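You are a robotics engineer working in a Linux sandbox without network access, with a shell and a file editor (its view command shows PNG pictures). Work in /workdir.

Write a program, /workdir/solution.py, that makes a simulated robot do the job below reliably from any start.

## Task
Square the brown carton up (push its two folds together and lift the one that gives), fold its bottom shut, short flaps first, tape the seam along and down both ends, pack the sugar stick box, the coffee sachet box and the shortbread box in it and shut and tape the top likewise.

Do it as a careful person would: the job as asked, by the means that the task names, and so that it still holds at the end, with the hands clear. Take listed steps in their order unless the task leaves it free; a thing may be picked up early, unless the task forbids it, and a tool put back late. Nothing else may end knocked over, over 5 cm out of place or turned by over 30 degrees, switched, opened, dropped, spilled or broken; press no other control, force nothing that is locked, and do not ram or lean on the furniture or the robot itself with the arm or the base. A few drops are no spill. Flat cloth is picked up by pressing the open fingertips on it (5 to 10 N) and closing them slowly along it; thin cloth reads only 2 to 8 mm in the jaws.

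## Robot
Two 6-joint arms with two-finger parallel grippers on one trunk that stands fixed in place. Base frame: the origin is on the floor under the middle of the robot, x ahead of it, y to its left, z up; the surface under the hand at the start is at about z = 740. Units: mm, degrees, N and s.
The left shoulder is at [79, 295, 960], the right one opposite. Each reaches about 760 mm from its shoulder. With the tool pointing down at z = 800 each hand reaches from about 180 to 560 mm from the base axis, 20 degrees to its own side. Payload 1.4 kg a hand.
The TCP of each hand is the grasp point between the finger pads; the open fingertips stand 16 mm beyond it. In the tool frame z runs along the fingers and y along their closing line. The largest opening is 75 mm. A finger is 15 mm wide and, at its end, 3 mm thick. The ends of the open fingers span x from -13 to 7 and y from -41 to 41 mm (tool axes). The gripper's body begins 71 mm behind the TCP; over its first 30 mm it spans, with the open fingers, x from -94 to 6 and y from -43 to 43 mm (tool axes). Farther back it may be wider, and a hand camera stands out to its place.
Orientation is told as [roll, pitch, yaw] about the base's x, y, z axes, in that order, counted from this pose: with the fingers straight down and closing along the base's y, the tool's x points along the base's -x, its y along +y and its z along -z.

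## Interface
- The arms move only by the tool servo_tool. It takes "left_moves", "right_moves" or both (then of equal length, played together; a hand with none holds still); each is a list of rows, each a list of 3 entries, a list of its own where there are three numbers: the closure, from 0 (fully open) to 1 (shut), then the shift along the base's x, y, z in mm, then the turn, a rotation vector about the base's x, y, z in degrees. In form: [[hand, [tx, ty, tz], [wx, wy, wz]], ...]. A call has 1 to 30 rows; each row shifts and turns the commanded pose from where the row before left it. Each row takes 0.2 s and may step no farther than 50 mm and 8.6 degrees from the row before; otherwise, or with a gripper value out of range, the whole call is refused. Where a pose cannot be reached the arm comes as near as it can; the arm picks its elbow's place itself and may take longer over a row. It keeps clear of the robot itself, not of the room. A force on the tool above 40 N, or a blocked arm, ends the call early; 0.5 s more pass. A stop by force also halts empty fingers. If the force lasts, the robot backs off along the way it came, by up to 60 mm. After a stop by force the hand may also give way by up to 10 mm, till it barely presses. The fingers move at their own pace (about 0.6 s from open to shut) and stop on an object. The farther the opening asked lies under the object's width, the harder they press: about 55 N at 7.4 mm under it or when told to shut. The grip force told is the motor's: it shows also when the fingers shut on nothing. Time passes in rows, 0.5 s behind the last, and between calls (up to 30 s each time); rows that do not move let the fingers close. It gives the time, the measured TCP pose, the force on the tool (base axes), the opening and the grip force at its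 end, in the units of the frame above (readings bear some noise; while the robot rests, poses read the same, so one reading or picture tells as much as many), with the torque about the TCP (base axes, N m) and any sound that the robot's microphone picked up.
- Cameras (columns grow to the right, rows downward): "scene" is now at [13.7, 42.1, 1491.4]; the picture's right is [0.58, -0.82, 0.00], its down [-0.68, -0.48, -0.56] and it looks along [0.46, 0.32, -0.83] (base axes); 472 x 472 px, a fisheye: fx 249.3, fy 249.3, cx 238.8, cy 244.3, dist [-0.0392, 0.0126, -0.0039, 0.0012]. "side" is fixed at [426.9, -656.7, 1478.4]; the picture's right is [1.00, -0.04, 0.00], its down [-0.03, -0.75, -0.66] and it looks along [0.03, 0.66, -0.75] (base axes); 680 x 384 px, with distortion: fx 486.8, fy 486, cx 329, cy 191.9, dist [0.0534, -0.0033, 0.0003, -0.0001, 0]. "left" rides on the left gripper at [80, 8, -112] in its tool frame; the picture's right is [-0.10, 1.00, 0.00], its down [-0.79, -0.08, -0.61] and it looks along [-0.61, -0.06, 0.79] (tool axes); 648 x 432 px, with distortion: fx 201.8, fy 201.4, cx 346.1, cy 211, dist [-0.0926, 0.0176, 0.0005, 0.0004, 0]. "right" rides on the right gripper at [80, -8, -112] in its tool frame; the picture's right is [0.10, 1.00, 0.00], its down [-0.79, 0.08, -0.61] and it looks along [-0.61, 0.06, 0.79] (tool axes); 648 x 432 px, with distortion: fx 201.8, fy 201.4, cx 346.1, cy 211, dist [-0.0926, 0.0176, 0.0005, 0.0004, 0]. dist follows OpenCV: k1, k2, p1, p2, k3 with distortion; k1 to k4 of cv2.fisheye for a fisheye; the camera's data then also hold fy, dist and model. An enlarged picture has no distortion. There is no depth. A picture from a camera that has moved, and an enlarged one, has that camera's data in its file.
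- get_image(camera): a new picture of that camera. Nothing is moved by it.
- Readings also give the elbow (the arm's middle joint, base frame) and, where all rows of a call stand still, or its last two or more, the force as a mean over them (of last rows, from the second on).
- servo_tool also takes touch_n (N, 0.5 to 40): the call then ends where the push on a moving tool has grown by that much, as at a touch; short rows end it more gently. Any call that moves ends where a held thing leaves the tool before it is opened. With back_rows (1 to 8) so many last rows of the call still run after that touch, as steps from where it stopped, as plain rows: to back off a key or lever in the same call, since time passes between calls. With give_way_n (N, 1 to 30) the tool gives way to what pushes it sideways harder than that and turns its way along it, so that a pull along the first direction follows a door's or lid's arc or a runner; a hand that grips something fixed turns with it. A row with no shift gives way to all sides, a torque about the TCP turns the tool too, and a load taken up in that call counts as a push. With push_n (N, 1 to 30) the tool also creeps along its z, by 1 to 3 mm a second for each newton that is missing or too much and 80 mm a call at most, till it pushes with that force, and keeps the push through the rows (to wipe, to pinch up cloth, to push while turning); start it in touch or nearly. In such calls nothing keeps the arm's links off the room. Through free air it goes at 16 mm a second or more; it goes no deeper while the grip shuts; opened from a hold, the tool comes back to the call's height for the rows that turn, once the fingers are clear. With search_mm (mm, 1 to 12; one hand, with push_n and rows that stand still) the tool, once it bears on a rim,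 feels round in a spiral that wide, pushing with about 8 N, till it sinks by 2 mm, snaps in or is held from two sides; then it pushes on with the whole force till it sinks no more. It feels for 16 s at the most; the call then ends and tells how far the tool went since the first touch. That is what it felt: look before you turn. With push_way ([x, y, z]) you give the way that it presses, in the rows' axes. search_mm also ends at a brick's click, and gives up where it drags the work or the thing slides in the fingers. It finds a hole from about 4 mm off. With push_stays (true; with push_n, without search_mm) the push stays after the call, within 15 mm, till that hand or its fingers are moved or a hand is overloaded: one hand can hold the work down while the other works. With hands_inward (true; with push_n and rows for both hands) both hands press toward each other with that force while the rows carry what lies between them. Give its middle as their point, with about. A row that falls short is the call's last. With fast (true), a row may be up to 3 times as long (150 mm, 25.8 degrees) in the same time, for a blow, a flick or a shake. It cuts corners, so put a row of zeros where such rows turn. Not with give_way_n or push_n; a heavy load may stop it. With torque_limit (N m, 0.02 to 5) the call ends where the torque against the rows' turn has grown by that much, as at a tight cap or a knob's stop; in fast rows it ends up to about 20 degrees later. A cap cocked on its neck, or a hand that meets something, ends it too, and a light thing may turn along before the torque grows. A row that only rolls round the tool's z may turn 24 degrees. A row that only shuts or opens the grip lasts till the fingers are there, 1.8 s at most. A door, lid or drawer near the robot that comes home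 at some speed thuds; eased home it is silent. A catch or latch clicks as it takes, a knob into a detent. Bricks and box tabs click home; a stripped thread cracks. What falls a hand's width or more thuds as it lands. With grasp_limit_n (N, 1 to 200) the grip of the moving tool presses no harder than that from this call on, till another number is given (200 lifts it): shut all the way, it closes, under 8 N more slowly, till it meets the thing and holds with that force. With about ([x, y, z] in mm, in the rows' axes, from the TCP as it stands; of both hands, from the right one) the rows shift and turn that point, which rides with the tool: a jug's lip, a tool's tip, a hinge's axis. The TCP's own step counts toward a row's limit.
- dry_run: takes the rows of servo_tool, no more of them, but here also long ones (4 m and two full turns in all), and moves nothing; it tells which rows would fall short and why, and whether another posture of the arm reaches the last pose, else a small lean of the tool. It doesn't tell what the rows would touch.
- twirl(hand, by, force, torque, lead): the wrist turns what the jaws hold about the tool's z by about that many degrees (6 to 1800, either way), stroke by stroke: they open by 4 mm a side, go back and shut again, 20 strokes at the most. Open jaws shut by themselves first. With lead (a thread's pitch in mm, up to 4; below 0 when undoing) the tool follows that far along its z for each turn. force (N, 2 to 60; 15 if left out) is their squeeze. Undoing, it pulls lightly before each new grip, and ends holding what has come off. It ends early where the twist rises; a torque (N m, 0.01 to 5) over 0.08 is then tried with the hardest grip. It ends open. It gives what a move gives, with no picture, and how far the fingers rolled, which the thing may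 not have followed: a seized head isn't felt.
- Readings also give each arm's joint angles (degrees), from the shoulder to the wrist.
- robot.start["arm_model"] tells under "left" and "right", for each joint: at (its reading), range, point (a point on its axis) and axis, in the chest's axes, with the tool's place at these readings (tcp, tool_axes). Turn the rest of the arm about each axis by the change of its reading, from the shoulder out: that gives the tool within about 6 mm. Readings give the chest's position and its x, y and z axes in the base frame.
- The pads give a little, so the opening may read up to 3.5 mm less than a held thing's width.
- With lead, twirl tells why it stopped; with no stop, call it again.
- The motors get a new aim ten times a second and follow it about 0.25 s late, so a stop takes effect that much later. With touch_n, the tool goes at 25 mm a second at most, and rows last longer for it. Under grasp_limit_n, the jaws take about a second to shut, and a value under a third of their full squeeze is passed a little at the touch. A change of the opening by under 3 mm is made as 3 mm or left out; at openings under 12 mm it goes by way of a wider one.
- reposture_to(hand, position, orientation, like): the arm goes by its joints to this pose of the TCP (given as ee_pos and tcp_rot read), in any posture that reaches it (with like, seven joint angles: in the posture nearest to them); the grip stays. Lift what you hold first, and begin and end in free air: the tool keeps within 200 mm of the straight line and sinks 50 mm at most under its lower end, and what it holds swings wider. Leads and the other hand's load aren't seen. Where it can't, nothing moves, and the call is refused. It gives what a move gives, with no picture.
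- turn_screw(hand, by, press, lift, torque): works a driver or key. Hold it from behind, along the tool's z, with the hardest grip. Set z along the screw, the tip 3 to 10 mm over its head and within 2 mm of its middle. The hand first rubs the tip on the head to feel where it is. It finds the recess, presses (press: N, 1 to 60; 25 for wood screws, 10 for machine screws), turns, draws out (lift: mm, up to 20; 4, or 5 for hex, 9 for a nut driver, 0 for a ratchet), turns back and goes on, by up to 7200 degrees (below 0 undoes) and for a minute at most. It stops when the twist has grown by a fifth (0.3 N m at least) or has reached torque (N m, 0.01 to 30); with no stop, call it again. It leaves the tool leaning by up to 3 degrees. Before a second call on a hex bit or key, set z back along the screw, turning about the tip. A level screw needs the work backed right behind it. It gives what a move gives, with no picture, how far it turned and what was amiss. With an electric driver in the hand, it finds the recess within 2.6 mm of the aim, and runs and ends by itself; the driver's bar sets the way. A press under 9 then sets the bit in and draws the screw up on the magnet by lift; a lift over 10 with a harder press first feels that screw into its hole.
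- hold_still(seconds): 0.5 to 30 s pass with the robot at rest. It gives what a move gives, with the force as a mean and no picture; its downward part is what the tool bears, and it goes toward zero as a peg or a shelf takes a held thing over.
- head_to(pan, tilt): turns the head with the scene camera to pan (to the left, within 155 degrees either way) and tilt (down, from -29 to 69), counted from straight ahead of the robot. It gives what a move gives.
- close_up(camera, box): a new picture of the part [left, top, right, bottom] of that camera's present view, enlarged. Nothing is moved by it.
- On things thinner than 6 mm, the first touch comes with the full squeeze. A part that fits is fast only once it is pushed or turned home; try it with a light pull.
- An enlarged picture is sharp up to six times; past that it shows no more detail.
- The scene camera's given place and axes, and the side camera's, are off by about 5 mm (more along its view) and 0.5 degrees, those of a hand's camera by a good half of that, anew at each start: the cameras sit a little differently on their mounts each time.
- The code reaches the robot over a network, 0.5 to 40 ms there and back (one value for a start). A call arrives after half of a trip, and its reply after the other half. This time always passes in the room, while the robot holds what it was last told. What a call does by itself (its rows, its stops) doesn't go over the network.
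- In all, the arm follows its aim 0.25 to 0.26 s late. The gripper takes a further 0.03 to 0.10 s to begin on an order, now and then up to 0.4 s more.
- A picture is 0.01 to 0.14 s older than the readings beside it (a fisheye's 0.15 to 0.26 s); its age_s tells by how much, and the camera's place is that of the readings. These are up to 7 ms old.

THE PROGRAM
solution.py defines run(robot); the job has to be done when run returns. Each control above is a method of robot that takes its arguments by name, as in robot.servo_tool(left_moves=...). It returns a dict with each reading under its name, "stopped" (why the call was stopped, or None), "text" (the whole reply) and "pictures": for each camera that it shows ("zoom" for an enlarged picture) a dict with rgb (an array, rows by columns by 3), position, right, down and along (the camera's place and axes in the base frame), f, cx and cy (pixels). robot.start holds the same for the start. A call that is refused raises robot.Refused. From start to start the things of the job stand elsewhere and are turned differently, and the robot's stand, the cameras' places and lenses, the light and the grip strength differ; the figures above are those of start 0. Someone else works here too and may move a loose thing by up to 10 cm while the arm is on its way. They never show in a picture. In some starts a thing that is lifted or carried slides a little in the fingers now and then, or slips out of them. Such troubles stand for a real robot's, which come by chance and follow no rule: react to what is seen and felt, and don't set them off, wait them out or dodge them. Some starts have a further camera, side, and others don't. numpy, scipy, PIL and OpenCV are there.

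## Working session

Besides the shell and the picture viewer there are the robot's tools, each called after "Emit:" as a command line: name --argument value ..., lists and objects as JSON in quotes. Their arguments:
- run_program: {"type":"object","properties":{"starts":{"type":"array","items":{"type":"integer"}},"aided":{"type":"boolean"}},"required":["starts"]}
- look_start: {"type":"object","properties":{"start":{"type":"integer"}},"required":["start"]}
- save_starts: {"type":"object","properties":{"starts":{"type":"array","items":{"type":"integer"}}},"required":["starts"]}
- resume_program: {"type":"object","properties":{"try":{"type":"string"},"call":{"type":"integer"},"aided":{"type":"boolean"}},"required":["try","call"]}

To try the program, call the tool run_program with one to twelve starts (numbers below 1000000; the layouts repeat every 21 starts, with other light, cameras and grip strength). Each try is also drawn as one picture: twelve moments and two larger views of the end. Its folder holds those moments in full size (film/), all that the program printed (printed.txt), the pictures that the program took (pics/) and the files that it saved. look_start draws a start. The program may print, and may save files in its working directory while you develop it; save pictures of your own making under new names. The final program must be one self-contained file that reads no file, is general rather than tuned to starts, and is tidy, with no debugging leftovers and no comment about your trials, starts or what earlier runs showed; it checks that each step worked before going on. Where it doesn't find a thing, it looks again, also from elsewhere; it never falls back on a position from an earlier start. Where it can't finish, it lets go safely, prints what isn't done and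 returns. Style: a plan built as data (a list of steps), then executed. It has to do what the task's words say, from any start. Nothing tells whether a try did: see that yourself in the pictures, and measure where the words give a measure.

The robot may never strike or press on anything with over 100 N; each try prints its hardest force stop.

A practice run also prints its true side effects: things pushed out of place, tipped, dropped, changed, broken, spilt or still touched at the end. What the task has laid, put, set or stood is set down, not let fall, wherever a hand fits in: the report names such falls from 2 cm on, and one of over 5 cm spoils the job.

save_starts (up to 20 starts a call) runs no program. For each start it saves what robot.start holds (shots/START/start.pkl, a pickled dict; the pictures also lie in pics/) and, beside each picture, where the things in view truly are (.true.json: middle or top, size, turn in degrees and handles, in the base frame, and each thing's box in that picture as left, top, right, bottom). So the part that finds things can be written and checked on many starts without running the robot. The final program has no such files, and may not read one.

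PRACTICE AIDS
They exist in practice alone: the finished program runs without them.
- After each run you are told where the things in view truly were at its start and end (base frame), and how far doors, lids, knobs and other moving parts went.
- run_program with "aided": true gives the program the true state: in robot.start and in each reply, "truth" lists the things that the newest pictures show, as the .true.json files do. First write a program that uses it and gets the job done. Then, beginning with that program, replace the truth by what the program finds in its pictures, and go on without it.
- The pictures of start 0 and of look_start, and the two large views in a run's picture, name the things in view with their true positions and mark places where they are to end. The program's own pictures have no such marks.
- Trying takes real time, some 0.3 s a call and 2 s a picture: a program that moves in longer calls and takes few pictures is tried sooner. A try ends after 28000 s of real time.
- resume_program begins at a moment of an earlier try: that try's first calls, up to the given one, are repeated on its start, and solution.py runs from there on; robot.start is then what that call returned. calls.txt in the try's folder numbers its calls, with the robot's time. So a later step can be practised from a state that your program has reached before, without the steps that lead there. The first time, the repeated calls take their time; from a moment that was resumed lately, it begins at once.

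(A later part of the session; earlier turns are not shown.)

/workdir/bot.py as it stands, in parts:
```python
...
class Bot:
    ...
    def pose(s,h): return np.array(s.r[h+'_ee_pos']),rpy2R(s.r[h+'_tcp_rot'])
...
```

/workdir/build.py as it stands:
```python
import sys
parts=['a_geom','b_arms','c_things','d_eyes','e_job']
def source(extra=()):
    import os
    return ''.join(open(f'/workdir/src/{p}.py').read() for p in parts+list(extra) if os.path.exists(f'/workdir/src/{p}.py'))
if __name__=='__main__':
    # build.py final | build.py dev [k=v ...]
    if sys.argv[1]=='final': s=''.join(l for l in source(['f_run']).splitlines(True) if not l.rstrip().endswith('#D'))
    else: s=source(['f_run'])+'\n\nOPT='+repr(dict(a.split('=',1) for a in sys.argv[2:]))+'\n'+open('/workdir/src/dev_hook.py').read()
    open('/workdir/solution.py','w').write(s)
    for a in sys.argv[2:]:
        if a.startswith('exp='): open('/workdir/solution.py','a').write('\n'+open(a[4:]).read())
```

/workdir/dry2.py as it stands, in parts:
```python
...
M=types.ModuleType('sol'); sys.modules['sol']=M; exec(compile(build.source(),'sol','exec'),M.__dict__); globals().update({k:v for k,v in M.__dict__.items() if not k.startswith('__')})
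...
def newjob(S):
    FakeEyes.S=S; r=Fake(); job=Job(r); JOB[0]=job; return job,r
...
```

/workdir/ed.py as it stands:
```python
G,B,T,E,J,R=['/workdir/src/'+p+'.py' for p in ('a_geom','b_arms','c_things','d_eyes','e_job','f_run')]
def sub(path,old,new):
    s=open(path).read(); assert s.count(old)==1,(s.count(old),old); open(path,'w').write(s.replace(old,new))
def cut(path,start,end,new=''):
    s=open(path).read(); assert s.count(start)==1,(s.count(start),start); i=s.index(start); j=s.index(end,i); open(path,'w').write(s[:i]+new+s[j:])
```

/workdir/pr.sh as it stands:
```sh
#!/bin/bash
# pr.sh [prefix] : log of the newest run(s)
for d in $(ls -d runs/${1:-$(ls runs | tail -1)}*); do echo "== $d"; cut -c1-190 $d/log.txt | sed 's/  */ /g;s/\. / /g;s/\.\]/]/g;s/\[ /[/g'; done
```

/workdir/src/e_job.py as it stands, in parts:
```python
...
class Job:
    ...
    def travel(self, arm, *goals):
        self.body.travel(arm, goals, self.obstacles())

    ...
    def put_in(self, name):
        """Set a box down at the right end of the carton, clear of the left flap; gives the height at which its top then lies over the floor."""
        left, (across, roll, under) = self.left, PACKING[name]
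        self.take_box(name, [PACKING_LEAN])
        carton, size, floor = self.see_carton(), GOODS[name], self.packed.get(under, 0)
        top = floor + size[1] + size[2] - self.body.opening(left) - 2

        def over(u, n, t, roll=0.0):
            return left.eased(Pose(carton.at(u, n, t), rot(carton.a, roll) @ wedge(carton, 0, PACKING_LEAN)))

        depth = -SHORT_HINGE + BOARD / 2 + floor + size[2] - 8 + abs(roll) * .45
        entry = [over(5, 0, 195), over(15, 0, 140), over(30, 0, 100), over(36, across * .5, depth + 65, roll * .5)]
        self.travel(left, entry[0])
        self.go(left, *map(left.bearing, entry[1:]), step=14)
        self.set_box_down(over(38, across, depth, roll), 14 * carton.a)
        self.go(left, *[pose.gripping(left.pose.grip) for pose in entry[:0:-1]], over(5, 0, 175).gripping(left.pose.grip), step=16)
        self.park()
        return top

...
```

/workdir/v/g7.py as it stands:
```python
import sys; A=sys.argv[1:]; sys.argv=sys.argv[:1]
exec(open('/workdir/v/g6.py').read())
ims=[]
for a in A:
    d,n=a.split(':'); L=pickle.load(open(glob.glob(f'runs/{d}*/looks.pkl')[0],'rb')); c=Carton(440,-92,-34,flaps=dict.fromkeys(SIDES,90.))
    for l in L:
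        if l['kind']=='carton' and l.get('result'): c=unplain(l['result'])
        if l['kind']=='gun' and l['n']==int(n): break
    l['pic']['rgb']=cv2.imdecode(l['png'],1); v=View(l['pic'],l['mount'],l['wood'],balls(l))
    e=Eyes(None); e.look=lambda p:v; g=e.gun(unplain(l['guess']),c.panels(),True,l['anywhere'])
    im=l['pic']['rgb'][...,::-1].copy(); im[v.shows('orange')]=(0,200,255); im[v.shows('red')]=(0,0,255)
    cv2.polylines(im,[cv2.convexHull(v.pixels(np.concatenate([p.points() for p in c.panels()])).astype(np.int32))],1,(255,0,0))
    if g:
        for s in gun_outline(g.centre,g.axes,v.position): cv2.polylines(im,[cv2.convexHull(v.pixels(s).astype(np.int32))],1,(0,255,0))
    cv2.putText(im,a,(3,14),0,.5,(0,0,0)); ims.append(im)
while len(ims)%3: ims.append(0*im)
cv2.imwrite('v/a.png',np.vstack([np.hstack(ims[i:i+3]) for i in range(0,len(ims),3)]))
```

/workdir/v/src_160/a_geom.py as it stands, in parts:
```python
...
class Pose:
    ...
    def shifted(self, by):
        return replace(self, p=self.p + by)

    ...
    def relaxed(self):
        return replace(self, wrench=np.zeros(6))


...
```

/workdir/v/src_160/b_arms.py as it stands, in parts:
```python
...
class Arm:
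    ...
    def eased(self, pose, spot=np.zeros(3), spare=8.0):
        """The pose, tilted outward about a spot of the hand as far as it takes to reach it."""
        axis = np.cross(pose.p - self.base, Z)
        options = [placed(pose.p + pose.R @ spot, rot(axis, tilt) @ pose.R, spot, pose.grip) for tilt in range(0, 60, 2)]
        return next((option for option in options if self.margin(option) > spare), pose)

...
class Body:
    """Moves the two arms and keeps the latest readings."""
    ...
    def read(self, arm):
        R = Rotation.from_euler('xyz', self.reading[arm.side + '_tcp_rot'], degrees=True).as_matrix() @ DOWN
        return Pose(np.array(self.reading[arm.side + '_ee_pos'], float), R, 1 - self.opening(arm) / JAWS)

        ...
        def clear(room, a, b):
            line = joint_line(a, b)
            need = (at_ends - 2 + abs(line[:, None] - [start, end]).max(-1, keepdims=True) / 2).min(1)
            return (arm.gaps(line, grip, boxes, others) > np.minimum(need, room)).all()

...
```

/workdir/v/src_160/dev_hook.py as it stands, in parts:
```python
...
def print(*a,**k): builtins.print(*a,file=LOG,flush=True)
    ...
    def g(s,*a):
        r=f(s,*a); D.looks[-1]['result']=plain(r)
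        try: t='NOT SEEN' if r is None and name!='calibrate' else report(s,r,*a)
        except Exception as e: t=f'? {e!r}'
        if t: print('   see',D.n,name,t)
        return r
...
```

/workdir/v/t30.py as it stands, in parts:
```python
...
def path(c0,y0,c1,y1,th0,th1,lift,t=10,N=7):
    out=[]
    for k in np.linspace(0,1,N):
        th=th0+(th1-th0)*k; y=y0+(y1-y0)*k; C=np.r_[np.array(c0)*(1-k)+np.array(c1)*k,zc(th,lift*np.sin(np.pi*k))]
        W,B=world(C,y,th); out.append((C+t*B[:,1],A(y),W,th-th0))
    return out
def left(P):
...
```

```bash
cd /workdir && ./pr.sh 165 | cut -c1-170
```

```text
== runs/165_start105
resumed 164_start105 281
knocked (-45, 30, 0) (393,-49) yaw -34 l89 r89 f53 b52
 back (436,-78) yaw -33 l88 r88 f53 b52
knocked (40, 40, 10) (476,-38) yaw -23 l88 r87 f52 b52
 back (436,-80) yaw -34 l88 r87 f52 b52
knocked (30, -50, -12) (465,-130) yaw -44 l88 r87 f52 b52
 back (438,-80) yaw -33 l88 r87 f52 b52
knocked (-40, -40, 12) (398,-116) yaw -21 l88 r87 f52 b50
FAILED take the tape gun to the bottom: injected | 365 (398,-116) yaw -21 l88 r87 f52 b50
Could not take the tape gun to the bottom: injected.
8 #374 t=815 lay the tape gun ready: (398,-116) yaw -21 l88 r87 f52 b50 
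15 #387 t=856 bring the carton back into place: (436,-82) yaw -33 l88 r87 f52 b50 
 push 36 90 [-7, -9, -10, -8, -3]
 push 36 90 [-16, -19, -20, -13, 0]
 tips -1.5 -1.8
12 #410 t=891 hold the bottom shut: (436,-83) yaw -33 l90 r90 f90 b90 
 see 423 roller seen-read [-7.7 4.6 4.2] turn [-0.8 2.1 2.1] err [0.7 1.4 1.3]
13 #424 t=923 take the tape gun to the bottom: (436,-82) yaw -33 l90 r90 f90 b90 
14 #458 t=995 tape the bottom: (440,-86) yaw -32 l90 r90 f90 b90 rrr snap
 stop 460 stopped in row 16 (right hand): the held thing left the tool; the commanded pose is now the measured one
 !! 460 ['rest_gun:2128', 'clear_away:2132'] the held thing has left the fingers
FAILED lay the tape gun beside the bottom: the held thing has left the fingers | 460 (440,-86) yaw -32 l90 r90 f90 b90
Could not lay the tape gun beside the bottom: the held thing has left the fingers.
15 #484 t=1038 lay the tape gun beside the bottom: (440,-86) yaw -32 l90 r90 f90 b90 
 tint [19 19 19 19 18 19 19 18 19 19 19 19 19 19 18 18 19 19 18 19 19 19 19 16 16 15 15 15]
 tint [17 16 16 15]
16 #490 t=1052 see that the bottom is taped: (440,-86) yaw -32 l90 r90 f90 b90 
```

```bash
cd /workdir && rm -rf v/src_165 && cp -r src v/src_165 && python3 build.py dev exp=v/inject.py what=gun,box seed=1
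```

```text
(no output)
```

Emit:
run_program --starts '[111,112,113,114,115,116]' --aided true

```text
start 111: the program ran to its end; ended at 1626 s after 875 calls; force stops 0; side effects: order shortbread was dropped, not set down; shortbread box was let fall 52 cm into its place; picture: runs/166_start111/film.png
truly, at the start (base frame, mm): sugar stick box middle [317.0, 215.0, 758.0], turned -178.0 degrees; brown carton inside top [455.0, 9.0, 828.0], turned -123.0 degrees; coffee sachet box middle [440.0, 288.0, 760.0], turned -81.0 degrees; shortbread box middle [564.0, 182.0, 757.0], turned 5.0 degrees; brown carton back bottom flap middle [321.0, -106.0, 752.0], turned to 0.0 degrees (shut 90.0, open 0.0); brown carton right bottom flap middle [305.0, -138.0, 745.0], turned to -0.0 degrees (shut 90.0, open 0.0); brown carton left bottom flap middle [436.0, 64.0, 749.0], turned to 0.0 degrees (shut 90.0, open 0.0); brown carton back wall middle [400.0, -157.0, 752.0], turned to 178.0 degrees (shut 90.0, open 0.0); brown carton right wall middle [381.0, -187.0, 745.0], turned to 2.0 degrees (shut 90.0, open 0.0); brown carton front bottom flap middle [414.0, 36.0, 742.0], turned to 0.0 degrees (shut 90.0, open 0.0); brown carton left wall middle [512.0, 14.0, 749.0], turned to 2.0 degrees (shut 90.0, open 0.0); brown carton back top flap middle [478.0, -209.0, 752.0], turned to 0.0 degrees (shut 90.0, open 0.0); brown carton right top flap middle [456.0, -236.0, 745.0], turned to -0.0 degrees (shut 90.0, open 0.0); brown carton front top flap middle [571.0, -66.0, 742.0], turned to 0.0 degrees (shut 90.0, open 0.0); brown carton left top flap middle [587.0, -35.0, 749.0], turned to 0.0 degrees (shut 90.0, open 0.0)
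truly, at the end (base frame, mm): brown carton middle [466.0, 14.0, 792.0], turned -43.0 degrees; sugar stick box middle [477.0, -57.0, 767.0], turned 140.0 degrees; brown carton inside top [407.0, -49.0, 748.0], turned -43.0 degrees; coffee sachet box middle [419.0, -115.0, 767.0], turned -44.0 degrees; shortbread box middle [392.0, -21.0, 788.0], turned -36.0 degrees; red tape gun middle [458.0, -432.0, 769.0], turned 55.0 degrees; brown carton back top flap middle [348.0, -119.0, 886.0], turned to -5.0 degrees (shut 90.0, open 0.0)
truly, parts that move: brown carton back bottom flap turns from 90 (shut) to 0 (open) degrees: 0 at the start, -3.2 to 90.3 on the way, 90 at the end; brown carton right bottom flap turns from 90 (shut) to 0 (open) degrees: -0 at the start, -0.5 to 98.5 on the way, 89.7 at the end; brown carton left bottom flap turns from 90 (shut) to 0 (open) degrees: 0 at the start, 0 to 143.5 on the way, 89.7 at the end; brown carton back wall turns from 90 (shut) to 0 (open) degrees: 178 at the start, 45 to 178 on the way, 91.8 at the end; brown carton right wall turns from 90 (shut) to 0 (open) degrees: 2 at the start, 2 to 135 on the way, 88.2 at the end; brown carton front bottom flap turns from 90 (shut) to 0 (open) degrees: 0 at the start, -0.3 to 90.3 on the way, 90 at the end; brown carton left wall turns from 90 (shut) to 0 (open) degrees: 2 at the start, 2 to 135 on the way, 88.2 at the end; brown carton back top flap turns from 90 (shut) to 0 (open) degrees: 0 at the start, -18.5 to 0.9 on the way, -5 at the end
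8 troubles | Not done: fold the left top flap, fold the right t | stops 11

start 112: the program ran to its end; ended at 1111 s after 610 calls; force stops 0; side effects: order coffee was dropped, not set down; coffee sachet box was let fall 51 cm into its place; picture: runs/166_start112/film.png
truly, at the start (base frame, mm): brown carton middle [467.0, -54.0, 742.0], turned -89.0 degrees; sugar stick box middle [324.0, 317.0, 758.0], turned -13.0 degrees; brown carton inside top [422.0, -55.0, 828.0], turned -89.0 degrees; coffee sachet box middle [484.0, 147.0, 760.0], turned -59.0 degrees; shortbread box middle [641.0, 289.0, 757.0], turned -82.0 degrees; brown carton front bottom flap middle [373.0, -55.0, 742.0], turned to 0.0 degrees (shut 90.0, open 0.0); brown carton back bottom flap middle [376.0, -225.0, 752.0], turned to 0.0 degrees (shut 90.0, open 0.0); brown carton left bottom flap middle [376.0, -20.0, 749.0], turned to 0.0 degrees (shut 90.0, open 0.0); brown carton back wall middle [470.0, -224.0, 752.0], turned to 178.0 degrees (shut 90.0, open 0.0); brown carton left wall middle [466.0, -19.0, 749.0], turned to 2.0 degrees (shut 90.0, open 0.0); brown carton front top flap middle [561.0, -52.0, 742.0], turned to 0.0 degrees (shut 90.0, open 0.0); brown carton left top flap middle [556.0, -17.0, 749.0], turned to 0.0 degrees (shut 90.0, open 0.0); brown carton back top flap middle [564.0, -222.0, 752.0], turned to 0.0 degrees (shut 90.0, open 0.0)
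truly, at the end (base frame, mm): brown carton middle [455.0, 17.0, 792.0], turned -40.0 degrees; sugar stick box middle [461.0, -51.0, 765.0], turned -40.0 degrees; brown carton inside top [399.0, -50.0, 748.0], turned -40.0 degrees; coffee sachet box middle [298.0, -41.0, 806.0], turned 17.0 degrees; shortbread box middle [539.0, 363.0, 757.0], turned -69.0 degrees; red tape gun middle [462.0, -429.0, 769.0], turned 54.0 degrees; brown carton back top flap middle [349.0, -121.0, 888.0], turned to -0.9 degrees (shut 90.0, open 0.0); brown carton back wall middle [349.0, -121.0, 794.0], turned to 92.3 degrees (shut 90.0, open 0.0)
truly, parts that move: brown carton front bottom flap turns from 90 (shut) to 0 (open) degrees: 0 at the start, -0.5 to 90.3 on the way, 89.6 at the end; brown carton back bottom flap turns from 90 (shut) to 0 (open) degrees: 0 at the start, -3 to 90.3 on the way, 89.6 at the end; brown carton left bottom flap turns from 90 (shut) to 0 (open) degrees: 0 at the start, 0 to 143.6 on the way, 89.7 at the end; brown carton back wall turns from 90 (shut) to 0 (open) degrees: 178 at the start, 45 to 178 on the way, 92.3 at the end; brown carton left wall turns from 90 (shut) to 0 (open) degrees: 2 at the start, 2 to 135 on the way, 87.7 at the end; brown carton front top flap turns from 90 (shut) to 0 (open) degrees: 0 at the start, -5.8 to 4.2 on the way, 1.4 at the end; brown carton left top flap turns from 90 (shut) to 0 (open) degrees: 0 at the start, -2 to 0.1 on the way, -1.5 at the end; brown carton back top flap turns from 90 (shut) to 0 (open) degrees: 0 at the start, -1 to 1.3 on the way, -0.9 at the end
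6 troubles | Not done: pack the coffee sachet box, pack the sho | stops 0

start 113: the program ran to its end; ended at 1642 s after 875 calls; force stops 0; side effects: order shortbread was dropped, not set down; shortbread box was let fall 38 cm into its place; picture: runs/166_start113/film.png
truly, at the start (base frame, mm): brown carton middle [494.0, -222.0, 742.0], turned -95.0 degrees; sugar stick box middle [482.0, 182.0, 758.0], turned 104.0 degrees; brown carton inside top [449.0, -217.0, 828.0], turned -95.0 degrees; coffee sachet box middle [521.0, 38.0, 760.0], turned 155.0 degrees; shortbread box middle [616.0, 170.0, 757.0], turned 24.0 degrees; brown carton left bottom flap middle [408.0, -178.0, 749.0], turned to 0.0 degrees (shut 90.0, open 0.0); brown carton front bottom flap middle [400.0, -213.0, 742.0], turned to 0.0 degrees (shut 90.0, open 0.0); brown carton left wall middle [497.0, -187.0, 749.0], turned to 2.0 degrees (shut 90.0, open 0.0); brown carton back bottom flap middle [384.0, -382.0, 752.0], turned to 0.0 degrees (shut 90.0, open 0.0); brown carton back wall middle [477.0, -391.0, 752.0], turned to 178.0 degrees (shut 90.0, open 0.0); brown carton left top flap middle [587.0, -195.0, 749.0], turned to 0.0 degrees (shut 90.0, open 0.0); brown carton front top flap middle [587.0, -231.0, 742.0], turned to 0.0 degrees (shut 90.0, open 0.0); brown carton back top flap middle [571.0, -400.0, 752.0], turned to 0.0 degrees (shut 90.0, open 0.0)
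truly, at the end (base frame, mm): brown carton middle [464.0, 11.0, 792.0], turned -42.0 degrees; sugar stick box middle [474.0, -63.0, 765.0], turned 137.0 degrees; brown carton inside top [406.0, -53.0, 748.0], turned -42.0 degrees; coffee sachet box middle [421.0, -125.0, 770.0], turned 134.0 degrees; shortbread box middle [378.0, -52.0, 792.0], turned -50.0 degrees; red tape gun middle [454.0, -431.0, 769.0], turned 55.0 degrees; brown carton back top flap middle [345.0, -121.0, 886.0], turned to -5.1 degrees (shut 90.0, open 0.0)
truly, parts that move: brown carton left bottom flap turns from 90 (shut) to 0 (open) degrees: 0 at the start, 0 to 137 on the way, 89.7 at the end; brown carton front bottom flap turns from 90 (shut) to 0 (open) degrees: 0 at the start, -0.4 to 90.3 on the way, 90 at the end; brown carton left wall turns from 90 (shut) to 0 (open) degrees: 2 at the start, 2 to 135 on the way, 89.8 at the end; brown carton back bottom flap turns from 90 (shut) to 0 (open) degrees: 0 at the start, -3.3 to 90.3 on the way, 90 at the end; brown carton back wall turns from 90 (shut) to 0 (open) degrees: 178 at the start, 45 to 178 on the way, 90.2 at the end; brown carton left top flap turns from 90 (shut) to 0 (open) degrees: 0 at the start, 0 to 119.6 on the way, 57.4 at the end; brown carton front top flap turns from 90 (shut) to 0 (open) degrees: 0 at the start, -18.5 to 3.5 on the way, -5.3 at the end; brown carton back top flap turns from 90 (shut) to 0 (open) degrees: 0 at the start, -18.5 to 1.3 on the way, -5.1 at the end
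7 troubles | Not done: fold the left top flap, fold the right t | stops 10

start 114: the program ran to its end; ended at 1601 s after 800 calls; force stops 1, the hardest at 40 N; side effects: order coffee was dropped, not set down; coffee sachet box was let fall 36 cm into its place; shortbread box was let fall 2 cm into its place; picture: runs/166_start114/film.png
truly, at the start (base frame, mm): brown carton middle [349.0, -172.0, 742.0], turned -77.0 degrees; sugar stick box middle [351.0, 130.0, 758.0], turned 121.0 degrees; brown carton inside top [305.0, -182.0, 828.0], turned -77.0 degrees; coffee sachet box middle [514.0, 32.0, 760.0], turned 95.0 degrees; shortbread box middle [654.0, 10.0, 757.0], turned -157.0 degrees; brown carton left bottom flap middle [253.0, -158.0, 749.0], turned to 0.0 degrees (shut 90.0, open 0.0); brown carton left wall middle [341.0, -138.0, 749.0], turned to 2.0 degrees (shut 90.0, open 0.0); brown carton front bottom flap middle [257.0, -193.0, 742.0], turned to 0.0 degrees (shut 90.0, open 0.0); brown carton left top flap middle [429.0, -118.0, 749.0], turned to 0.0 degrees (shut 90.0, open 0.0); brown carton front top flap middle [440.0, -152.0, 742.0], turned to 0.0 degrees (shut 90.0, open 0.0); brown carton back bottom flap middle [294.0, -358.0, 752.0], turned to 0.0 degrees (shut 90.0, open 0.0); brown carton back wall middle [386.0, -338.0, 752.0], turned to 178.0 degrees (shut 90.0, open 0.0); brown carton back top flap middle [478.0, -317.0, 752.0], turned to 0.0 degrees (shut 90.0, open 0.0)
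truly, at the end (base frame, mm): brown carton middle [492.0, -7.0, 792.0], turned -33.0 degrees; sugar stick box middle [511.0, -88.0, 765.0], turned 149.0 degrees; brown carton inside top [445.0, -80.0, 748.0], turned -33.0 degrees; coffee sachet box middle [439.0, -43.0, 793.0], turned 148.0 degrees; shortbread box middle [471.0, -136.0, 764.0], turned 147.0 degrees; red tape gun middle [565.0, -596.0, 769.0], turned 20.0 degrees; brown carton back wall middle [402.0, -156.0, 792.0], turned to 91.9 degrees (shut 90.0, open 0.0)
truly, parts that move: brown carton left bottom flap turns from 90 (shut) to 0 (open) degrees: 0 at the start, 0 to 145 on the way, 89.7 at the end; brown carton left wall turns from 90 (shut) to 0 (open) degrees: 2 at the start, 2 to 135 on the way, 88.1 at the end; brown carton front bottom flap turns from 90 (shut) to 0 (open) degrees: 0 at the start, -0.9 to 90.3 on the way, 90 at the end; brown carton left top flap turns from 90 (shut) to 0 (open) degrees: 0 at the start, 0 to 148.5 on the way, 90.5 at the end; brown carton front top flap turns from 90 (shut) to 0 (open) degrees: 0 at the start, -2.4 to 90.3 on the way, 90.3 at the end; brown carton back bottom flap turns from 90 (shut) to 0 (open) degrees: 0 at the start, -2.5 to 90.3 on the way, 90 at the end; brown carton back wall turns from 90 (shut) to 0 (open) degrees: 178 at the start, 45 to 178 on the way, 91.9 at the end; brown carton back top flap turns from 90 (shut) to 0 (open) degrees: 0 at the start, -2 to 90.3 on the way, 90.2 at the end
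4 troubles | The carton is packed and taped. | stops 3

start 115: the program ran to its end; ended at 1830 s after 907 calls; force stops 0; side effects: order coffee was dropped, not set down; coffee sachet box was let fall 58 cm into its place; picture: runs/166_start115/film.png
truly, at the start (base frame, mm): sugar stick box middle [338.0, 261.0, 758.0], turned 109.0 degrees; brown carton inside top [408.0, -48.0, 828.0], turned -104.0 degrees; coffee sachet box middle [448.0, 210.0, 760.0], turned -69.0 degrees; shortbread box middle [539.0, 276.0, 757.0], turned -91.0 degrees; brown carton front bottom flap middle [360.0, -36.0, 742.0], turned to 0.0 degrees (shut 90.0, open 0.0); brown carton left bottom flap middle [372.0, -3.0, 749.0], turned to 0.0 degrees (shut 90.0, open 0.0); brown carton back bottom flap middle [319.0, -201.0, 752.0], turned to 0.0 degrees (shut 90.0, open 0.0); brown carton left wall middle [460.0, -25.0, 749.0], turned to 2.0 degrees (shut 90.0, open 0.0); brown carton right bottom flap middle [314.0, -236.0, 745.0], turned to -0.0 degrees (shut 90.0, open 0.0); brown carton back wall middle [410.0, -224.0, 752.0], turned to 178.0 degrees (shut 90.0, open 0.0); brown carton right wall middle [402.0, -258.0, 745.0], turned to 2.0 degrees (shut 90.0, open 0.0); brown carton left top flap middle [547.0, -46.0, 749.0], turned to 0.0 degrees (shut 90.0, open 0.0); brown carton front top flap middle [542.0, -81.0, 742.0], turned to 0.0 degrees (shut 90.0, open 0.0); brown carton back top flap middle [501.0, -246.0, 752.0], turned to 0.0 degrees (shut 90.0, open 0.0); brown carton right top flap middle [489.0, -279.0, 745.0], turned to -0.0 degrees (shut 90.0, open 0.0)
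truly, at the end (base frame, mm): brown carton middle [492.0, -7.0, 792.0], turned -34.0 degrees; sugar stick box middle [510.0, -81.0, 765.0], turned 146.0 degrees; brown carton inside top [443.0, -78.0, 748.0], turned -34.0 degrees; coffee sachet box middle [465.0, -163.0, 774.0], turned 152.0 degrees; shortbread box middle [482.0, -118.0, 772.0], turned -36.0 degrees; red tape gun middle [463.0, -498.0, 769.0], turned -10.0 degrees; brown carton back wall middle [400.0, -154.0, 792.0], turned to 92.2 degrees (shut 90.0, open 0.0); brown carton back top flap middle [424.0, -118.0, 843.0], turned to 90.2 degrees (shut 90.0, open 0.0)
truly, parts that move: brown carton front bottom flap turns from 90 (shut) to 0 (open) degrees: 0 at the start, -0.4 to 90.3 on the way, 90 at the end; brown carton left bottom flap turns from 90 (shut) to 0 (open) degrees: 0 at the start, 0 to 145.4 on the way, 89.7 at the end; brown carton back bottom flap turns from 90 (shut) to 0 (open) degrees: 0 at the start, -2.9 to 90.3 on the way, 90 at the end; brown carton left wall turns from 90 (shut) to 0 (open) degrees: 2 at the start, 2 to 135 on the way, 87.8 at the end; brown carton right bottom flap turns from 90 (shut) to 0 (open) degrees: -0 at the start, -0.1 to 92.8 on the way, 89.7 at the end; brown carton back wall turns from 90 (shut) to 0 (open) degrees: 178 at the start, 45 to 178 on the way, 92.2 at the end; brown carton right wall turns from 90 (shut) to 0 (open) degrees: 2 at the start, 2 to 135 on the way, 87.8 at the end; brown carton left top flap turns from 90 (shut) to 0 (open) degrees: 0 at the start, -0.4 to 147.1 on the way, 90 at the end
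5 troubles | The carton is packed and taped. | stops 0

start 116: the program ran to its end; ended at 768 s after 427 calls; force stops 0; side effects: none; picture: runs/166_start116/film.png
truly, at the start (base frame, mm): brown carton middle [366.0, -137.0, 742.0], turned -88.0 degrees; sugar stick box middle [342.0, 132.0, 758.0], turned -89.0 degrees; brown carton inside top [321.0, -139.0, 828.0], turned -88.0 degrees; coffee sachet box middle [489.0, 90.0, 760.0], turned -80.0 degrees; shortbread box middle [533.0, 239.0, 757.0], turned -163.0 degrees; brown carton left bottom flap middle [274.0, -105.0, 749.0], turned to 0.0 degrees (shut 90.0, open 0.0); brown carton left wall middle [364.0, -102.0, 749.0], turned to 2.0 degrees (shut 90.0, open 0.0); brown carton front bottom flap middle [272.0, -141.0, 742.0], turned to 0.0 degrees (shut 90.0, open 0.0); brown carton left top flap middle [454.0, -98.0, 749.0], turned to 0.0 degrees (shut 90.0, open 0.0); brown carton front top flap middle [459.0, -133.0, 742.0], turned to 0.0 degrees (shut 90.0, open 0.0); brown carton back bottom flap middle [279.0, -310.0, 752.0], turned to 0.0 degrees (shut 90.0, open 0.0); brown carton back wall middle [373.0, -306.0, 752.0], turned to 178.0 degrees (shut 90.0, open 0.0); brown carton back top flap middle [467.0, -302.0, 752.0], turned to 0.0 degrees (shut 90.0, open 0.0)
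truly, at the end (base frame, mm): brown carton middle [388.0, -164.0, 876.0], turned -36.0 degrees; sugar stick box middle [347.0, 151.0, 758.0], turned 45.0 degrees; brown carton inside top [439.0, -94.0, 921.0], turned -36.0 degrees; coffee sachet box middle [539.0, 98.0, 760.0], turned -45.0 degrees; shortbread box middle [533.0, 239.0, 757.0], turned -163.0 degrees; red tape gun middle [471.0, -525.0, 789.0], turned 19.0 degrees; brown carton front bottom flap middle [413.0, -129.0, 927.0], turned to 90.2 degrees (shut 90.0, open 0.0); brown carton front top flap middle [389.0, -162.0, 783.0], turned to 2.2 degrees (shut 90.0, open 0.0)
truly, parts that move: brown carton left bottom flap turns from 90 (shut) to 0 (open) degrees: 0 at the start, 0 to 148.8 on the way, 90.3 at the end; brown carton left wall turns from 90 (shut) to 0 (open) degrees: 2 at the start, 2 to 135 on the way, 87.8 at the end; brown carton front bottom flap turns from 90 (shut) to 0 (open) degrees: 0 at the start, 0 to 90.3 on the way, 90.2 at the end; brown carton left top flap turns from 90 (shut) to 0 (open) degrees: 0 at the start, 0 to 0 on the way, -0 at the end; brown carton front top flap turns from 90 (shut) to 0 (open) degrees: 0 at the start, -1.3 to 3.8 on the way, 2.2 at the end; brown carton back bottom flap turns from 90 (shut) to 0 (open) degrees: 0 at the start, -3.5 to 90.3 on the way, 90.2 at the end; brown carton back wall turns from 90 (shut) to 0 (open) degrees: 178 at the start, 45 to 178 on the way, 92.2 at the end; brown carton back top flap turns from 90 (shut) to 0 (open) degrees: 0 at the start, -0.4 to 2.7 on the way, -0.1 at the end
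5 troubles | Not done: lay the tape gun beside the bottom, see  | stops 0
```

```bash
cd /workdir && for d in runs/166*; do echo "== $d"; grep -h "DROP\|FAILED\|inside" $d/log.txt | sed 's/  */ /g;s/\. / /g' | cut -c1-210 | awk '!s[substr($0,1,60)]++' | head -14; done
```

```text
== runs/166_start111
FAILED take the tape gun to the bottom: the held thing has left the fingers | 274 (445,-93) yaw -36 l90 r90 f90 b90
DROP 376 ['rest_gun'] red tape gun at [ 640 -213 1062.] -> [ 800 -296 769.] 146.0 tilt 0 fresh True jaws 0.0 carton (428,-83) yaw -35 l90 r90 f90 b90
FAILED lay the tape gun beside the bottom: injected | 376 (428,-83) yaw -35 l90 r90 f90 b90
 inside sugar stick box 0.0
 inside sugar stick box 0.89
 inside coffee sachet box 0.0
 inside coffee sachet box 0.52
 inside shortbread box 0.0
DROP 510 ['put_in'] shortbread box at [ 383 -35 1326.] -> [438 -54 797.] -37.0 tilt 5 fresh True jaws 37.9 carton (426,-64) yaw -42 
FAILED pack the shortbread box: injected, still held | 510 (426,-64) yaw -42 
 inside shortbread box 0.93
FAILED fold the left top flap: stopped in row 23 (left hand): the arm was blocked; the commanded pose is now the measured one | 557 (442,-73) yaw -43 l102 r20
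FAILED fold the left top flap: stopped in row 22 (left hand): the arm was blocked; the commanded pose is now the measured one | 711 (431,-70) yaw -41 l97 r19 f-5 b-5
== runs/166_start112
DROP 292 ['lift_gun'] red tape gun at [ 489 -405 917.] -> [ 509 -342 769.] -153.0 tilt 0 fresh True jaws 0.0 carton (436,-85) yaw -36 l90 r90 f90 b90
FAILED take the tape gun to the bottom: injected | 292 (436,-85) yaw -36 l90 r90 f90 b90
 inside sugar stick box 0.0
 inside sugar stick box 0.91
 inside coffee sachet box 0.0
DROP 467 ['put_in'] coffee sachet box at [ 345 -29 1347.] -> [306 -48 806.] 26.0 tilt 90 fresh True jaws 26.6 carton (410,-59) yaw -39 
FAILED pack the coffee sachet box: injected, still held | 467 (410,-59) yaw -39 
 inside coffee sachet box 0.13
FAILED pack the coffee sachet box: the left hand has not got the coffee sachet box | 501 (404,-53) yaw -40 
 inside coffee sachet box 0.14
== runs/166_start113
DROP 359 ['rest_gun'] red tape gun at [ 565 -300 965.] -> [ 587 -283 789.] -176.0 tilt 90 fresh True jaws 0.0 carton (437,-95) yaw -35 l90 r90 f90 b90
FAILED lay the tape gun beside the bottom: injected | 359 (437,-95) yaw -35 l90 r90 f90 b90
 inside sugar stick box 0.0
 inside sugar stick box 0.89
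 inside coffee sachet box 0.0
 inside coffee sachet box 0.57
 inside shortbread box 0.0
DROP 511 ['put_in'] shortbread box at [ 421 -83 1165.] -> [410 -85 801.] -43.0 tilt 5 fresh True jaws 25.1 carton (430,-72) yaw -42 
FAILED pack the shortbread box: injected, still held | 511 (430,-72) yaw -42 
 inside shortbread box 0.95
FAILED fold the left top flap: stopped in row 23 (left hand): the arm was blocked; the commanded pose is now the measured one | 558 (438,-76) yaw -42 l99 r20
FAILED fold the left top flap: stopped in row 22 (left hand): the arm was blocked; the commanded pose is now the measured one | 633 (430,-68) yaw -41 l97 r19 f-5 b-4
FAILED fold the left top flap: stopped in row 21 (left hand): the arm was blocked; the commanded pose is now the measured one | 785 (428,-70) yaw -41 l100 r19 f-5 b-5
== runs/166_start114
DROP 368 ['rest_gun'] red tape gun at [ 617 -233 974.] -> [ 613 -291 789.] 131.0 tilt 90 fresh True jaws 0.0 carton (372,-26) yaw -44 l90 r90 f90 b90
FAILED lay the tape gun beside the bottom: injected | 368 (372,-26) yaw -44 l90 r90 f90 b90
 inside sugar stick box 0.0
 inside sugar stick box 0.91
 inside coffee sachet box 0.0
DROP 488 ['put_in'] coffee sachet box at [ 471 -9 1190.] -> [458 -41 803.] 131.0 tilt 0 fresh True jaws 38.4 carton (424,-60) yaw -42 
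FAILED pack the coffee sachet box: injected, still held | 488 (424,-60) yaw -42 
 inside coffee sachet box 1.09
 inside shortbread box 0.0
 inside shortbread box 0.64
DROP 629 ['lift_gun'] red tape gun at [ 482 -416 906.] -> [ 498 -405 769.] 169.0 tilt 0 fresh True jaws 0.0 carton (424,-94) yaw -32 l90 r90 f85 b64
FAILED take the tape gun to the top: injected | 629 (424,-94) yaw -32 l90 r90 f85 b64
FAILED hold the top shut: a pose was out of reach | 676 (424,-95) yaw -31 l90 r90 f90 b72
== runs/166_start115
DROP 305 ['rest_gun'] red tape gun at [ 558 -304 964.] -> [ 538 -307 767.] -164.0 tilt 176 fresh True jaws 0.0 carton (437,-92) yaw -36 l90 r90 f90 b90
FAILED lay the tape gun beside the bottom: injected | 305 (437,-92) yaw -36 l90 r90 f90 b90
FAILED see that the bottom is taped: 10 mm of the seam are bare | 362 (432,-89) yaw -37 l90 r90 f90 b90
 inside sugar stick box 0.0
 inside sugar stick box 0.88
 inside coffee sachet box 0.0
DROP 620 ['put_in'] coffee sachet box at [ 345 -27 1361.] -> [ 434 -143 774.] 145.0 tilt 90 fresh True jaws 28.7 carton (424,-59) yaw -41 
FAILED pack the coffee sachet box: injected, still held | 620 (424,-59) yaw -41 
 inside coffee sachet box 0.16
 inside shortbread box 0.0
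 inside shortbread box 0.68
DROP 759 ['lift_gun'] red tape gun at [ 540 -335 951.] -> [ 621 -307 767.] -106.0 tilt 176 fresh True jaws 0.0 carton (445,-80) yaw -34 l90 r90 f90 b90
FAILED take the tape gun to the top: injected | 759 (445,-80) yaw -34 l90 r90 f90 b90
== runs/166_start116
DROP 355 ['rest_gun'] red tape gun at [ 636 -221 1061.] -> [ 700 -400 789.] 73.0 tilt 90 fresh True jaws 0.0 carton (442,-96) yaw -36 l90 r90 f90 b90
FAILED lay the tape gun beside the bottom: injected | 355 (442,-96) yaw -36 l90 r90 f90 b90
FAILED lay the tape gun beside the bottom: the right hand has not got the gun | 373 (442,-96) yaw -36 l90 r90 f90 b90
```

```bash
cd /workdir && for d in runs/1[2-6]*; do [ -f $d/log.txt ] || continue; grep -H -A1 "left the tool" $d/log.txt | grep -v "^--" | sed 's/runs\///;s/\/log.txt//;s/: the held thing.*//;s/the held thing has left.*//' | paste - - | awk '{$1=$1};1' | sed 's/ 1[0-9][0-9]_start[0-9]*-//' | cut -c1-150; done | grep -v "^14[6-9]\|^15[0-25-9]\|shut_on_flap" | head -50; grep -l "left the fingers" runs/1[45]*/printed.txt
```

```text
122_start10: stop 517 stopped in row 12 (left hand) !! 518 ['bend:1103', 'crease:1108']
122_start10: stop 606 stopped in row 14 (left hand) !! 607 ['bend:1103', 'crease:1108']
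122_start10: stop 635 stopped in row 11 (left hand) !! 636 ['bend:1103', 'crease:1108']
124_start12: stop 104 stopped in row 7 (right hand) !! 104 ['fold_right_flap:1561', 'f:1941']
127_start4: stop 323 stopped in row 26 (right hand) !! 323 ['rest_gun:1837', 'f:2080']
130_start17: stop 676 stopped in row 4 (right hand) !! 676 ['rest_gun:1861', 'f:2104']
134_start23: stop 256 stopped in row 12 (right hand) !! 257 ['lift_gun:1851', 'f:2153']
161_start92: stop 394 stopped in row 6 (left hand) !! 394 ['take_box:1503', 'put_in:1578']
164_start103: stop 444 stopped in row 4 (left hand) !! 444 ['put_in:1587', 'pack:1602']
165_start105: stop 460 stopped in row 16 (right hand) !! 460 ['rest_gun:2128', 'clear_away:2132']
166_start111: stop 273 stopped in row 6 (right hand) !! 274 ['mv:2416', 'lift_gun:2061']
runs/144_start61/printed.txt
runs/144_start63/printed.txt
runs/154_start66/printed.txt
```

```bash
cd /workdir && cat > v/rt.py <<'E'
import dry2
from dry2 import *
M.print=lambda *a,**k:None
dry2.CHECK=False
_route=Body.route; R=[]
def route(s,arm,o,g,b):
    P=_route(s,arm,o,g,b); f=sys._getframe(1); names=[]
    while f:
        if f.f_code.co_filename=='sol' and f.f_code.co_name not in('travel','<listcomp>'): names.append(f.f_code.co_name)
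        f=f.f_back
    pts=np.array([o.p]+[p.p for p in P]); R.append((names[0],arm.side[0],len(arm.load)>0,round(pts[:,2].max()-max(o.p[2],g.p[2])),round(pts[:,2].max()),round(np.linalg.norm(np.diff(pts,axis=0),axis=1).sum()),round(np.linalg.norm(o.p-g.p)))); return P
Body.route=route; Body.move=dry2._move
for S in map(int,sys.argv[1:]):
    job,r=newjob(S); R.clear()
    for i,st in enumerate(M.PLAN):
        if i in(1,2): continue
        try: st.action(job)
        except Trouble as e: print(S,st.name,'TROUBLE',e); break
    print(S,*[f'{n}{"*" if l else ""}/{s}+{up}:{L}/{d}' for n,s,l,up,top,L,d in R if up>(25 if l else 120)])
E
time timeout 550 python3 -c "import sys; sys.path.insert(0,'/workdir'); exec(open('v/rt.py').read())" 0 1 2 3 4 6 2>&1 | grep -v carry | cut -c1-400
```

```text
0 approach/l+321:694/111 approach/r+315:719/97 approach/l+258:1122/565 approach/l+341:1075/509 bring_to_fold/r+336:969/412 fold_left_flap/l+232:593/141 fold_left_flap/l+299:702/85 fold_right_flap/r+324:703/96 press_front_flap/r+290:670/119 hold_flaps_shut/l+345:747/90 approach/l+279:1257/638 put_in*/l+382:1094/386 put_in*/l+382:1030/289 put_in*/l+382:1161/467 approach/l+328:1027/486 fold_left_flap
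1 approach/l+336:724/111 approach/l+273:1131/564 approach/l+341:1075/509 bring_to_fold/r+336:969/412 fold_left_flap/l+232:593/141 fold_left_flap/l+299:702/85 fold_right_flap/r+324:703/96 press_front_flap/r+290:670/119 hold_flaps_shut/l+345:747/90 approach/l+279:1257/638 put_in*/l+162:756/302 put_in*/l+382:1037/309 put_in*/l+382:1061/329 approach/l+328:1027/486 fold_left_flap/l+250:608/141 fold_lef
2 approach/l+321:694/111 approach/l+258:1122/565 approach/l+341:1075/509 bring_to_fold/r+336:969/412 fold_left_flap/l+232:593/141 fold_left_flap/l+299:702/85 fold_right_flap/r+324:703/96 press_front_flap/r+290:670/119 hold_flaps_shut/l+345:747/90 approach/l+279:1257/638 put_in*/l+382:1089/398 put_in*/l+382:1039/308 put_in*/l+382:1080/359 approach/l+328:1027/486 fold_left_flap/l+250:608/141 fold_le
3 approach/l+336:724/111 approach/l+273:1131/564 approach/l+341:1075/509 bring_to_fold/r+336:969/412 fold_left_flap/l+232:593/141 fold_left_flap/l+299:702/85 fold_right_flap/r+324:703/96 press_front_flap/r+290:670/119 hold_flaps_shut/l+345:747/90 approach/l+279:1257/638 put_in*/l+382:1029/283 put_in*/l+382:1102/405 put_in*/l+382:1086/369 approach/l+328:1027/486 fold_left_flap/l+250:608/141 fold_le
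4 approach/l+355:762/111 approach/l+295:1211/608 approach/l+341:1075/509 bring_to_fold/r+336:969/412 fold_left_flap/l+232:593/141 fold_left_flap/l+299:702/85 fold_right_flap/r+324:703/96 press_front_flap/r+290:670/119 hold_flaps_shut/l+345:747/90 approach/l+279:1257/638 put_in*/l+28:397/308 put_in*/l+382:1074/358 put_in*/l+382:1019/254 approach/l+328:1027/486 fold_left_flap/l+250:608/141 fold_left
6 approach/l+335:722/111 approach/l+272:1131/564 approach/l+341:1075/509 bring_to_fold/r+336:969/412 fold_left_flap/l+232:593/141 fold_left_flap/l+299:702/85 fold_right_flap/r+324:703/96 press_front_flap/r+290:670/119 hold_flaps_shut/l+345:747/90 approach/l+279:1257/638 put_in*/l+105:609/340 put_in*/l+382:1093/390 put_in*/l+382:1053/316 approach/l+328:1027/486 fold_left_flap/l+250:608/141 fold_lef
real	0m59.150s
user	0m59.130s
sys	0m0.168s
```

```bash
cd /workdir && python3 - <<'E'
from ed import *
sub(J,"""        self.travel(left, entry[0])
""","""        self.travel(left, left.eased(left.pose.relaxed().shifted((entry[0].p[2] + 15 - left.pose.p[2]) * Z), spare=12), entry[0])
""")
E
sed -i 's/if up>(25 if l else 120)/if l and (up>15 or n=="put_in")/' v/rt.py
(timeout 550 python3 -c "import sys; sys.path.insert(0,'/workdir'); exec(open('v/rt.py').read())" 0 1 2 3 4 5 6 7 8 9 10 > v/o1.txt 2>&1 &  timeout 550 python3 -c "import sys; sys.path.insert(0,'/workdir'); exec(open('v/rt.py').read())" 11 12 13 14 15 16 17 18 19 20 > v/o2.txt 2>&1; wait); cat v/o1.txt v/o2.txt | grep -v "carry\|drag " | sed 's/put_in\*\/l//g' | cut -c1-300
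```

```text
0 +0:168/165 +5:374/356 +0:163/161 +0:253/250 +0:169/167 +29:470/442
1 +0:168/165 +11:269/263 +0:162/161 +27:297/273 +0:168/167 +35:315/292
2 +0:168/165 +17:384/369 +0:163/161 +2:279/272 +0:168/167 +29:342/325
3 +0:167/165 +1:246/241 +0:162/161 +45:423/379 +0:167/167 +18:346/337
4 +0:168/165 +7:279/269 +0:163/161 +26:342/327 +0:168/167 +0:205/204
5 +0:167/165 +0:301/294 +0:161/161 +34:259/238 +0:169/167 +20:424/408
6 +0:168/165 +22:322/305 +0:162/161 +28:395/362 +0:168/167 +0:281/278
7 +0:168/165 +24:440/402 +0:163/161 +33:274/253 +0:168/167 +20:454/437
8 put_box*/l+41:361/235 +0:167/165 +0:263/260 +0:162/161 +21:383/370 +0:168/167 +29:520/490
9 put_box*/l+31:334/231 +0:167/165 +6:237/235 +0:163/161 +33:296/274 +0:168/167 +2:382/375
10 +0:168/165 +11:370/348 +0:163/161 +0:290/285 +0:168/167 +24:384/367
11 +0:167/165 +6:239/237 +0:162/161 +27:208/194 +0:170/167 +0:323/317
12 +0:168/165 +12:309/295 +0:162/161 +26:346/325 +0:168/167 +3:430/420
13 +0:168/165 +18:285/279 +0:163/161 +11:381/361 +0:168/167 +29:309/293
14 +0:165/165 +27:229/215 +0:163/161 +1:308/299 +0:168/167 +27:338/323
15 +0:167/165 +1:246/241 +0:163/161 +5:356/341 +0:168/167 +32:351/331
16 +0:167/165 +6:253/246 +0:163/161 +28:349/328 +0:167/167 +0:252/251
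17 lift_gun*/r+310:684/32 rest_gun*/r+280:629/32 +0:168/165 +15:322/309 +0:163/161 +5:346/331 +0:168/167 +24:335/320 lift_gun*/r+310:684/32 rest_gun*/r+280:629/32
18 +0:168/165 +12:290/278 +0:163/161 +0:248/243 +0:167/167 +24:236/224
19 +0:168/165 +7:244/242 +0:163/161 +0:230/228 +0:169/167 +2:333/322
20 +0:167/165 +6:252/245 +0:161/161 +23:242/230 +0:168/167 +10:360/353
```

```bash
cd /workdir && sed -n '/DROP/,$p' runs/166_start116/log.txt | sed 's/  */ /g;s/\. / /g' | cut -c1-170 | head -24; sed -n 355,386p runs/166_start116/track.txt | sed 's/mv<//;s/sug.*| / /;s/l9. r9. f9. b9.//;s/| (44.*yaw -36//' | cut -c1-130
```

```text
DROP 355 ['rest_gun'] red tape gun at [ 636 -221 1061.] -> [ 700 -400 789.] 73.0 tilt 90 fresh True jaws 0.0 carton (442,-96) yaw -36 l90 r90 f90 b90
FAILED lay the tape gun beside the bottom: injected | 355 (442,-96) yaw -36 l90 r90 f90 b90
Could not lay the tape gun beside the bottom: injected.
 see 371 gun err [ 14.1 -4 -21.6]
FAILED lay the tape gun beside the bottom: the right hand has not got the gun | 373 (442,-96) yaw -36 l90 r90 f90 b90
Could not lay the tape gun beside the bottom: the right hand has not got the gun.
 see 383 gun moved [ 23.7 -23.7]
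 see 386 gun err [ 8.9 2.8 -13.5]
FAILED lay the tape gun beside the bottom: the right hand has not got the gun | 388 (442,-96) yaw -36 l90 r90 f90 b90
Could not lay the tape gun beside the bottom: the right hand has not got the gun.
 see 398 gun moved [-75.9 -34.4]
 see 401 gun err [ 11.2 0.6 -14.5]
FAILED lay the tape gun beside the bottom: the right hand has not got the gun | 403 (442,-96) yaw -36 l90 r90 f90 b90
Could not lay the tape gun beside the bottom: the right hand has not got the gun.
 see 413 gun err [ 9.5 -0.2 -14.1] moved [-94.6 -36.8]
 see 414 gun err [ 9 -0.2 -14.3]
 see 416 gun err [ 8.2 0.3 -14.9]
FAILED lay the tape gun beside the bottom: the right hand has not got the gun | 418 (442,-96) yaw -36 l90 r90 f90 b90
Could not lay the tape gun beside the bottom: the right hand has not got the gun.
Not done: lay the tape gun beside the bottom, see that the bottom is taped, tip the carton over, stand the carton top up, pack the sugar stick box, pack the coffee sachet
355 close look<look<mv   | red[700,-400,789]73  l[451,88,975]0 r[628,-220,1003]0
356 get_i post_mortem   | red[700,-400,789]73  l[451,88,975]0 r[628,-220,1003]0
357 close post_mortem   | red[700,-400,789]73  l[451,88,975]0 r[628,-220,1003]0
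358 get_i post_mortem   | red[700,-400,789]73  l[451,88,975]0 r[628,-220,1003]0
359 close post_mortem   | red[700,-400,789]73  l[451,88,975]0 r[628,-220,1003]0
360 servo let_go   | red[700,-400,789]73  l[451,88,974]0 r[588,-275,1015]0
361 servo let_go   | red[700,-400,789]73  l[444,141,1015]0 r[588,-275,1014]0
362 servo travel<travel   | red[700,-400,789]73  l[262,519,981]75 r[588,-275,1014]0
363 servo travel<travel   | red[700,-400,789]73  l[261,519,982]75 r[261,-521,977]75
364 repos stay<anchor<travel  ? | red[700,-400,789]73?  l[261,519,982]75 r[260,-520,977]75
365 close look<look<carton  ? | red[700,-400,789]73?  l[261,519,982]75 r[260,-520,977]75
366 close look<look<gun  ? | red[700,-400,789]73?  l[261,519,982]75 r[260,-520,977]75
367 close look<look<gun  ? | red[700,-400,789]73?  l[261,519,982]75 r[260,-520,977]75
368 close look<look<gun  ? | red[700,-400,789]73?  l[261,519,982]75 r[260,-520,977]75
369 close look<look<gun  ? | red[700,-400,789]73?  l[261,519,982]75 r[260,-520,977]75
370 servo travel<travel  ? | red[700,-400,789]73  l[261,519,981]75 r[652,-487,826]75
371 close look<look<gun  ? | red[700,-400,789]73  l[261,519,981]75 r[652,-487,826]75
372 servo take_gun<carry_gun  ? | red[707,-399,789]77  l[261,519,981]75 r[694,-453,776]75
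373 servo take_gun<carry_gun  ? | red[751,-422,791]35  l[261,519,981]75 r[702,-449,782]34
374 get_i post_mortem  ? | red[751,-422,791]35  l[261,519,981]75 r[702,-449,782]34
375 close post_mortem  ? | red[751,-422,791]35  l[261,519,981]75 r[702,-449,782]34
376 get_i post_mortem  ? | red[751,-422,791]35  l[261,519,981]75 r[702,-449,782]34
377 close post_mortem  ? | red[751,-422,791]35  l[261,519,981]75 r[702,-449,782]34
378 servo let_go  ? | red[729,-431,789]31  l[261,519,981]75 r[650,-473,820]37
379 servo let_go  ? | red[729,-431,789]31  l[235,507,1043]75 r[651,-473,821]37
380 servo travel<travel  ? | red[729,-431,789]31  l[261,520,984]75 r[651,-473,821]37
381 servo travel<travel  ? | red[729,-431,789]31  l[261,520,984]75 r[263,-519,980]75
382 close look<look<carton  ? | red[729,-431,789]31?  l[261,520,984]75 r[263,-519,980]75
383 close look<look<gun  ? | red[729,-431,789]31?  l[261,520,984]75 r[263,-519,980]75
384 close look<look<gun  ? | red[729,-431,789]31?  l[261,520,984]75 r[263,-519,980]75
385 servo travel<travel  ? | red[729,-431,789]31  l[260,520,984]75 r[642,-465,824]75
386 close look<look<gun  ? | red[729,-431,789]31  l[260,520,984]75 r[642,-465,824]75
```

```bash
cd /workdir && cat v/g6.py; python3 v/g7.py 166_start116:366 166_start116:367 166_start116:369 166_start116:383 166_start116:398 166_start116:413 2>&1 | tail -3
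```

```text
exec(open('/workdir/v/fl2.py').read().split('out=[]')[0])
import time
globals().update({k:v for k,v in M.__dict__.items() if not k.startswith('__')})
def balls(l):
    b=types.SimpleNamespace(start=l['reading']); B=Body(b); return B.balls()
for f in sorted(sum([glob.glob(f'runs/{p}*/looks.pkl') for p in sys.argv[1:]],[])):
    d=f.split('/')[1]; L=pickle.load(open(f,'rb')); c=None; Gd={}; row=[]; errs=[]
    for l in L:
        if l['kind']=='carton' and l.get('result'): c=unplain(l['result'])
        if l['kind']=='goods' and l.get('result'): Gd={k:unplain(x) for k,x in l['result'].items()}
        if not any(x['kind']=='goods' for x in L): Gd.update({k:on_table(*x['centre'][:2],x['yaw'],GOODS[k]) for k,x in l['truth'].items() if k in GOODS})
        if 'pack the short' in l['step']: Gd={}
        if l['kind']!='gun': continue
        t=l['truth'].get('red tape gun')
        if c is None: c=Carton(440,-92,-34,flaps=dict.fromkeys(SIDES,90.))
        l['pic']['rgb']=cv2.imdecode(l['png'],1); v=View(l['pic'],l['mount'],l['wood'],balls(l)); t0=time.time()
        e=Eyes(None); e.look=lambda p:v; g=e.gun(unplain(l['guess']),c.panels()+list(Gd.values()),True,l['anywhere']); o=e.fits
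        b=round(np.degrees(np.arccos(g.axes[2,2]))) if g else -1; top=max([x[0] for x in o.values()]+[1])
        err=np.linalg.norm(g.centre-t['centre']) if t and g else -1; old=unplain(l.get('result'))
        if t and g and old and t['tilt']<5: errs.append([np.r_[x.centre[:2]-t['centre'][:2],wrapped(heading(x.axes[:,0])-t['yaw'])] for x in (g,old)])
        rival=max([o[k][0] for k in o if k]+[0])/top
        if b or err>8 or rival>.85 or (t and t['tilt']>5): print(d,l['n'],'tilt',t and t['tilt'],'->',b,'err',round(err),[(k,round(x[0]/top,2),round(x[1],2)) for k,x in o.items()],round(time.time()-t0,1))
        row.append((rival,o.get(0,(0,0))[1],time.time()-t0))
    if row: print(d,len(row),'rival',np.round(np.max(row,0)[0],2),'own',np.round(np.min(row,0)[1],2),'t',np.round(np.max(row,0)[2],1),np.sqrt(np.mean(np.square(errs),0)).round(1).tolist() if errs else '')
```

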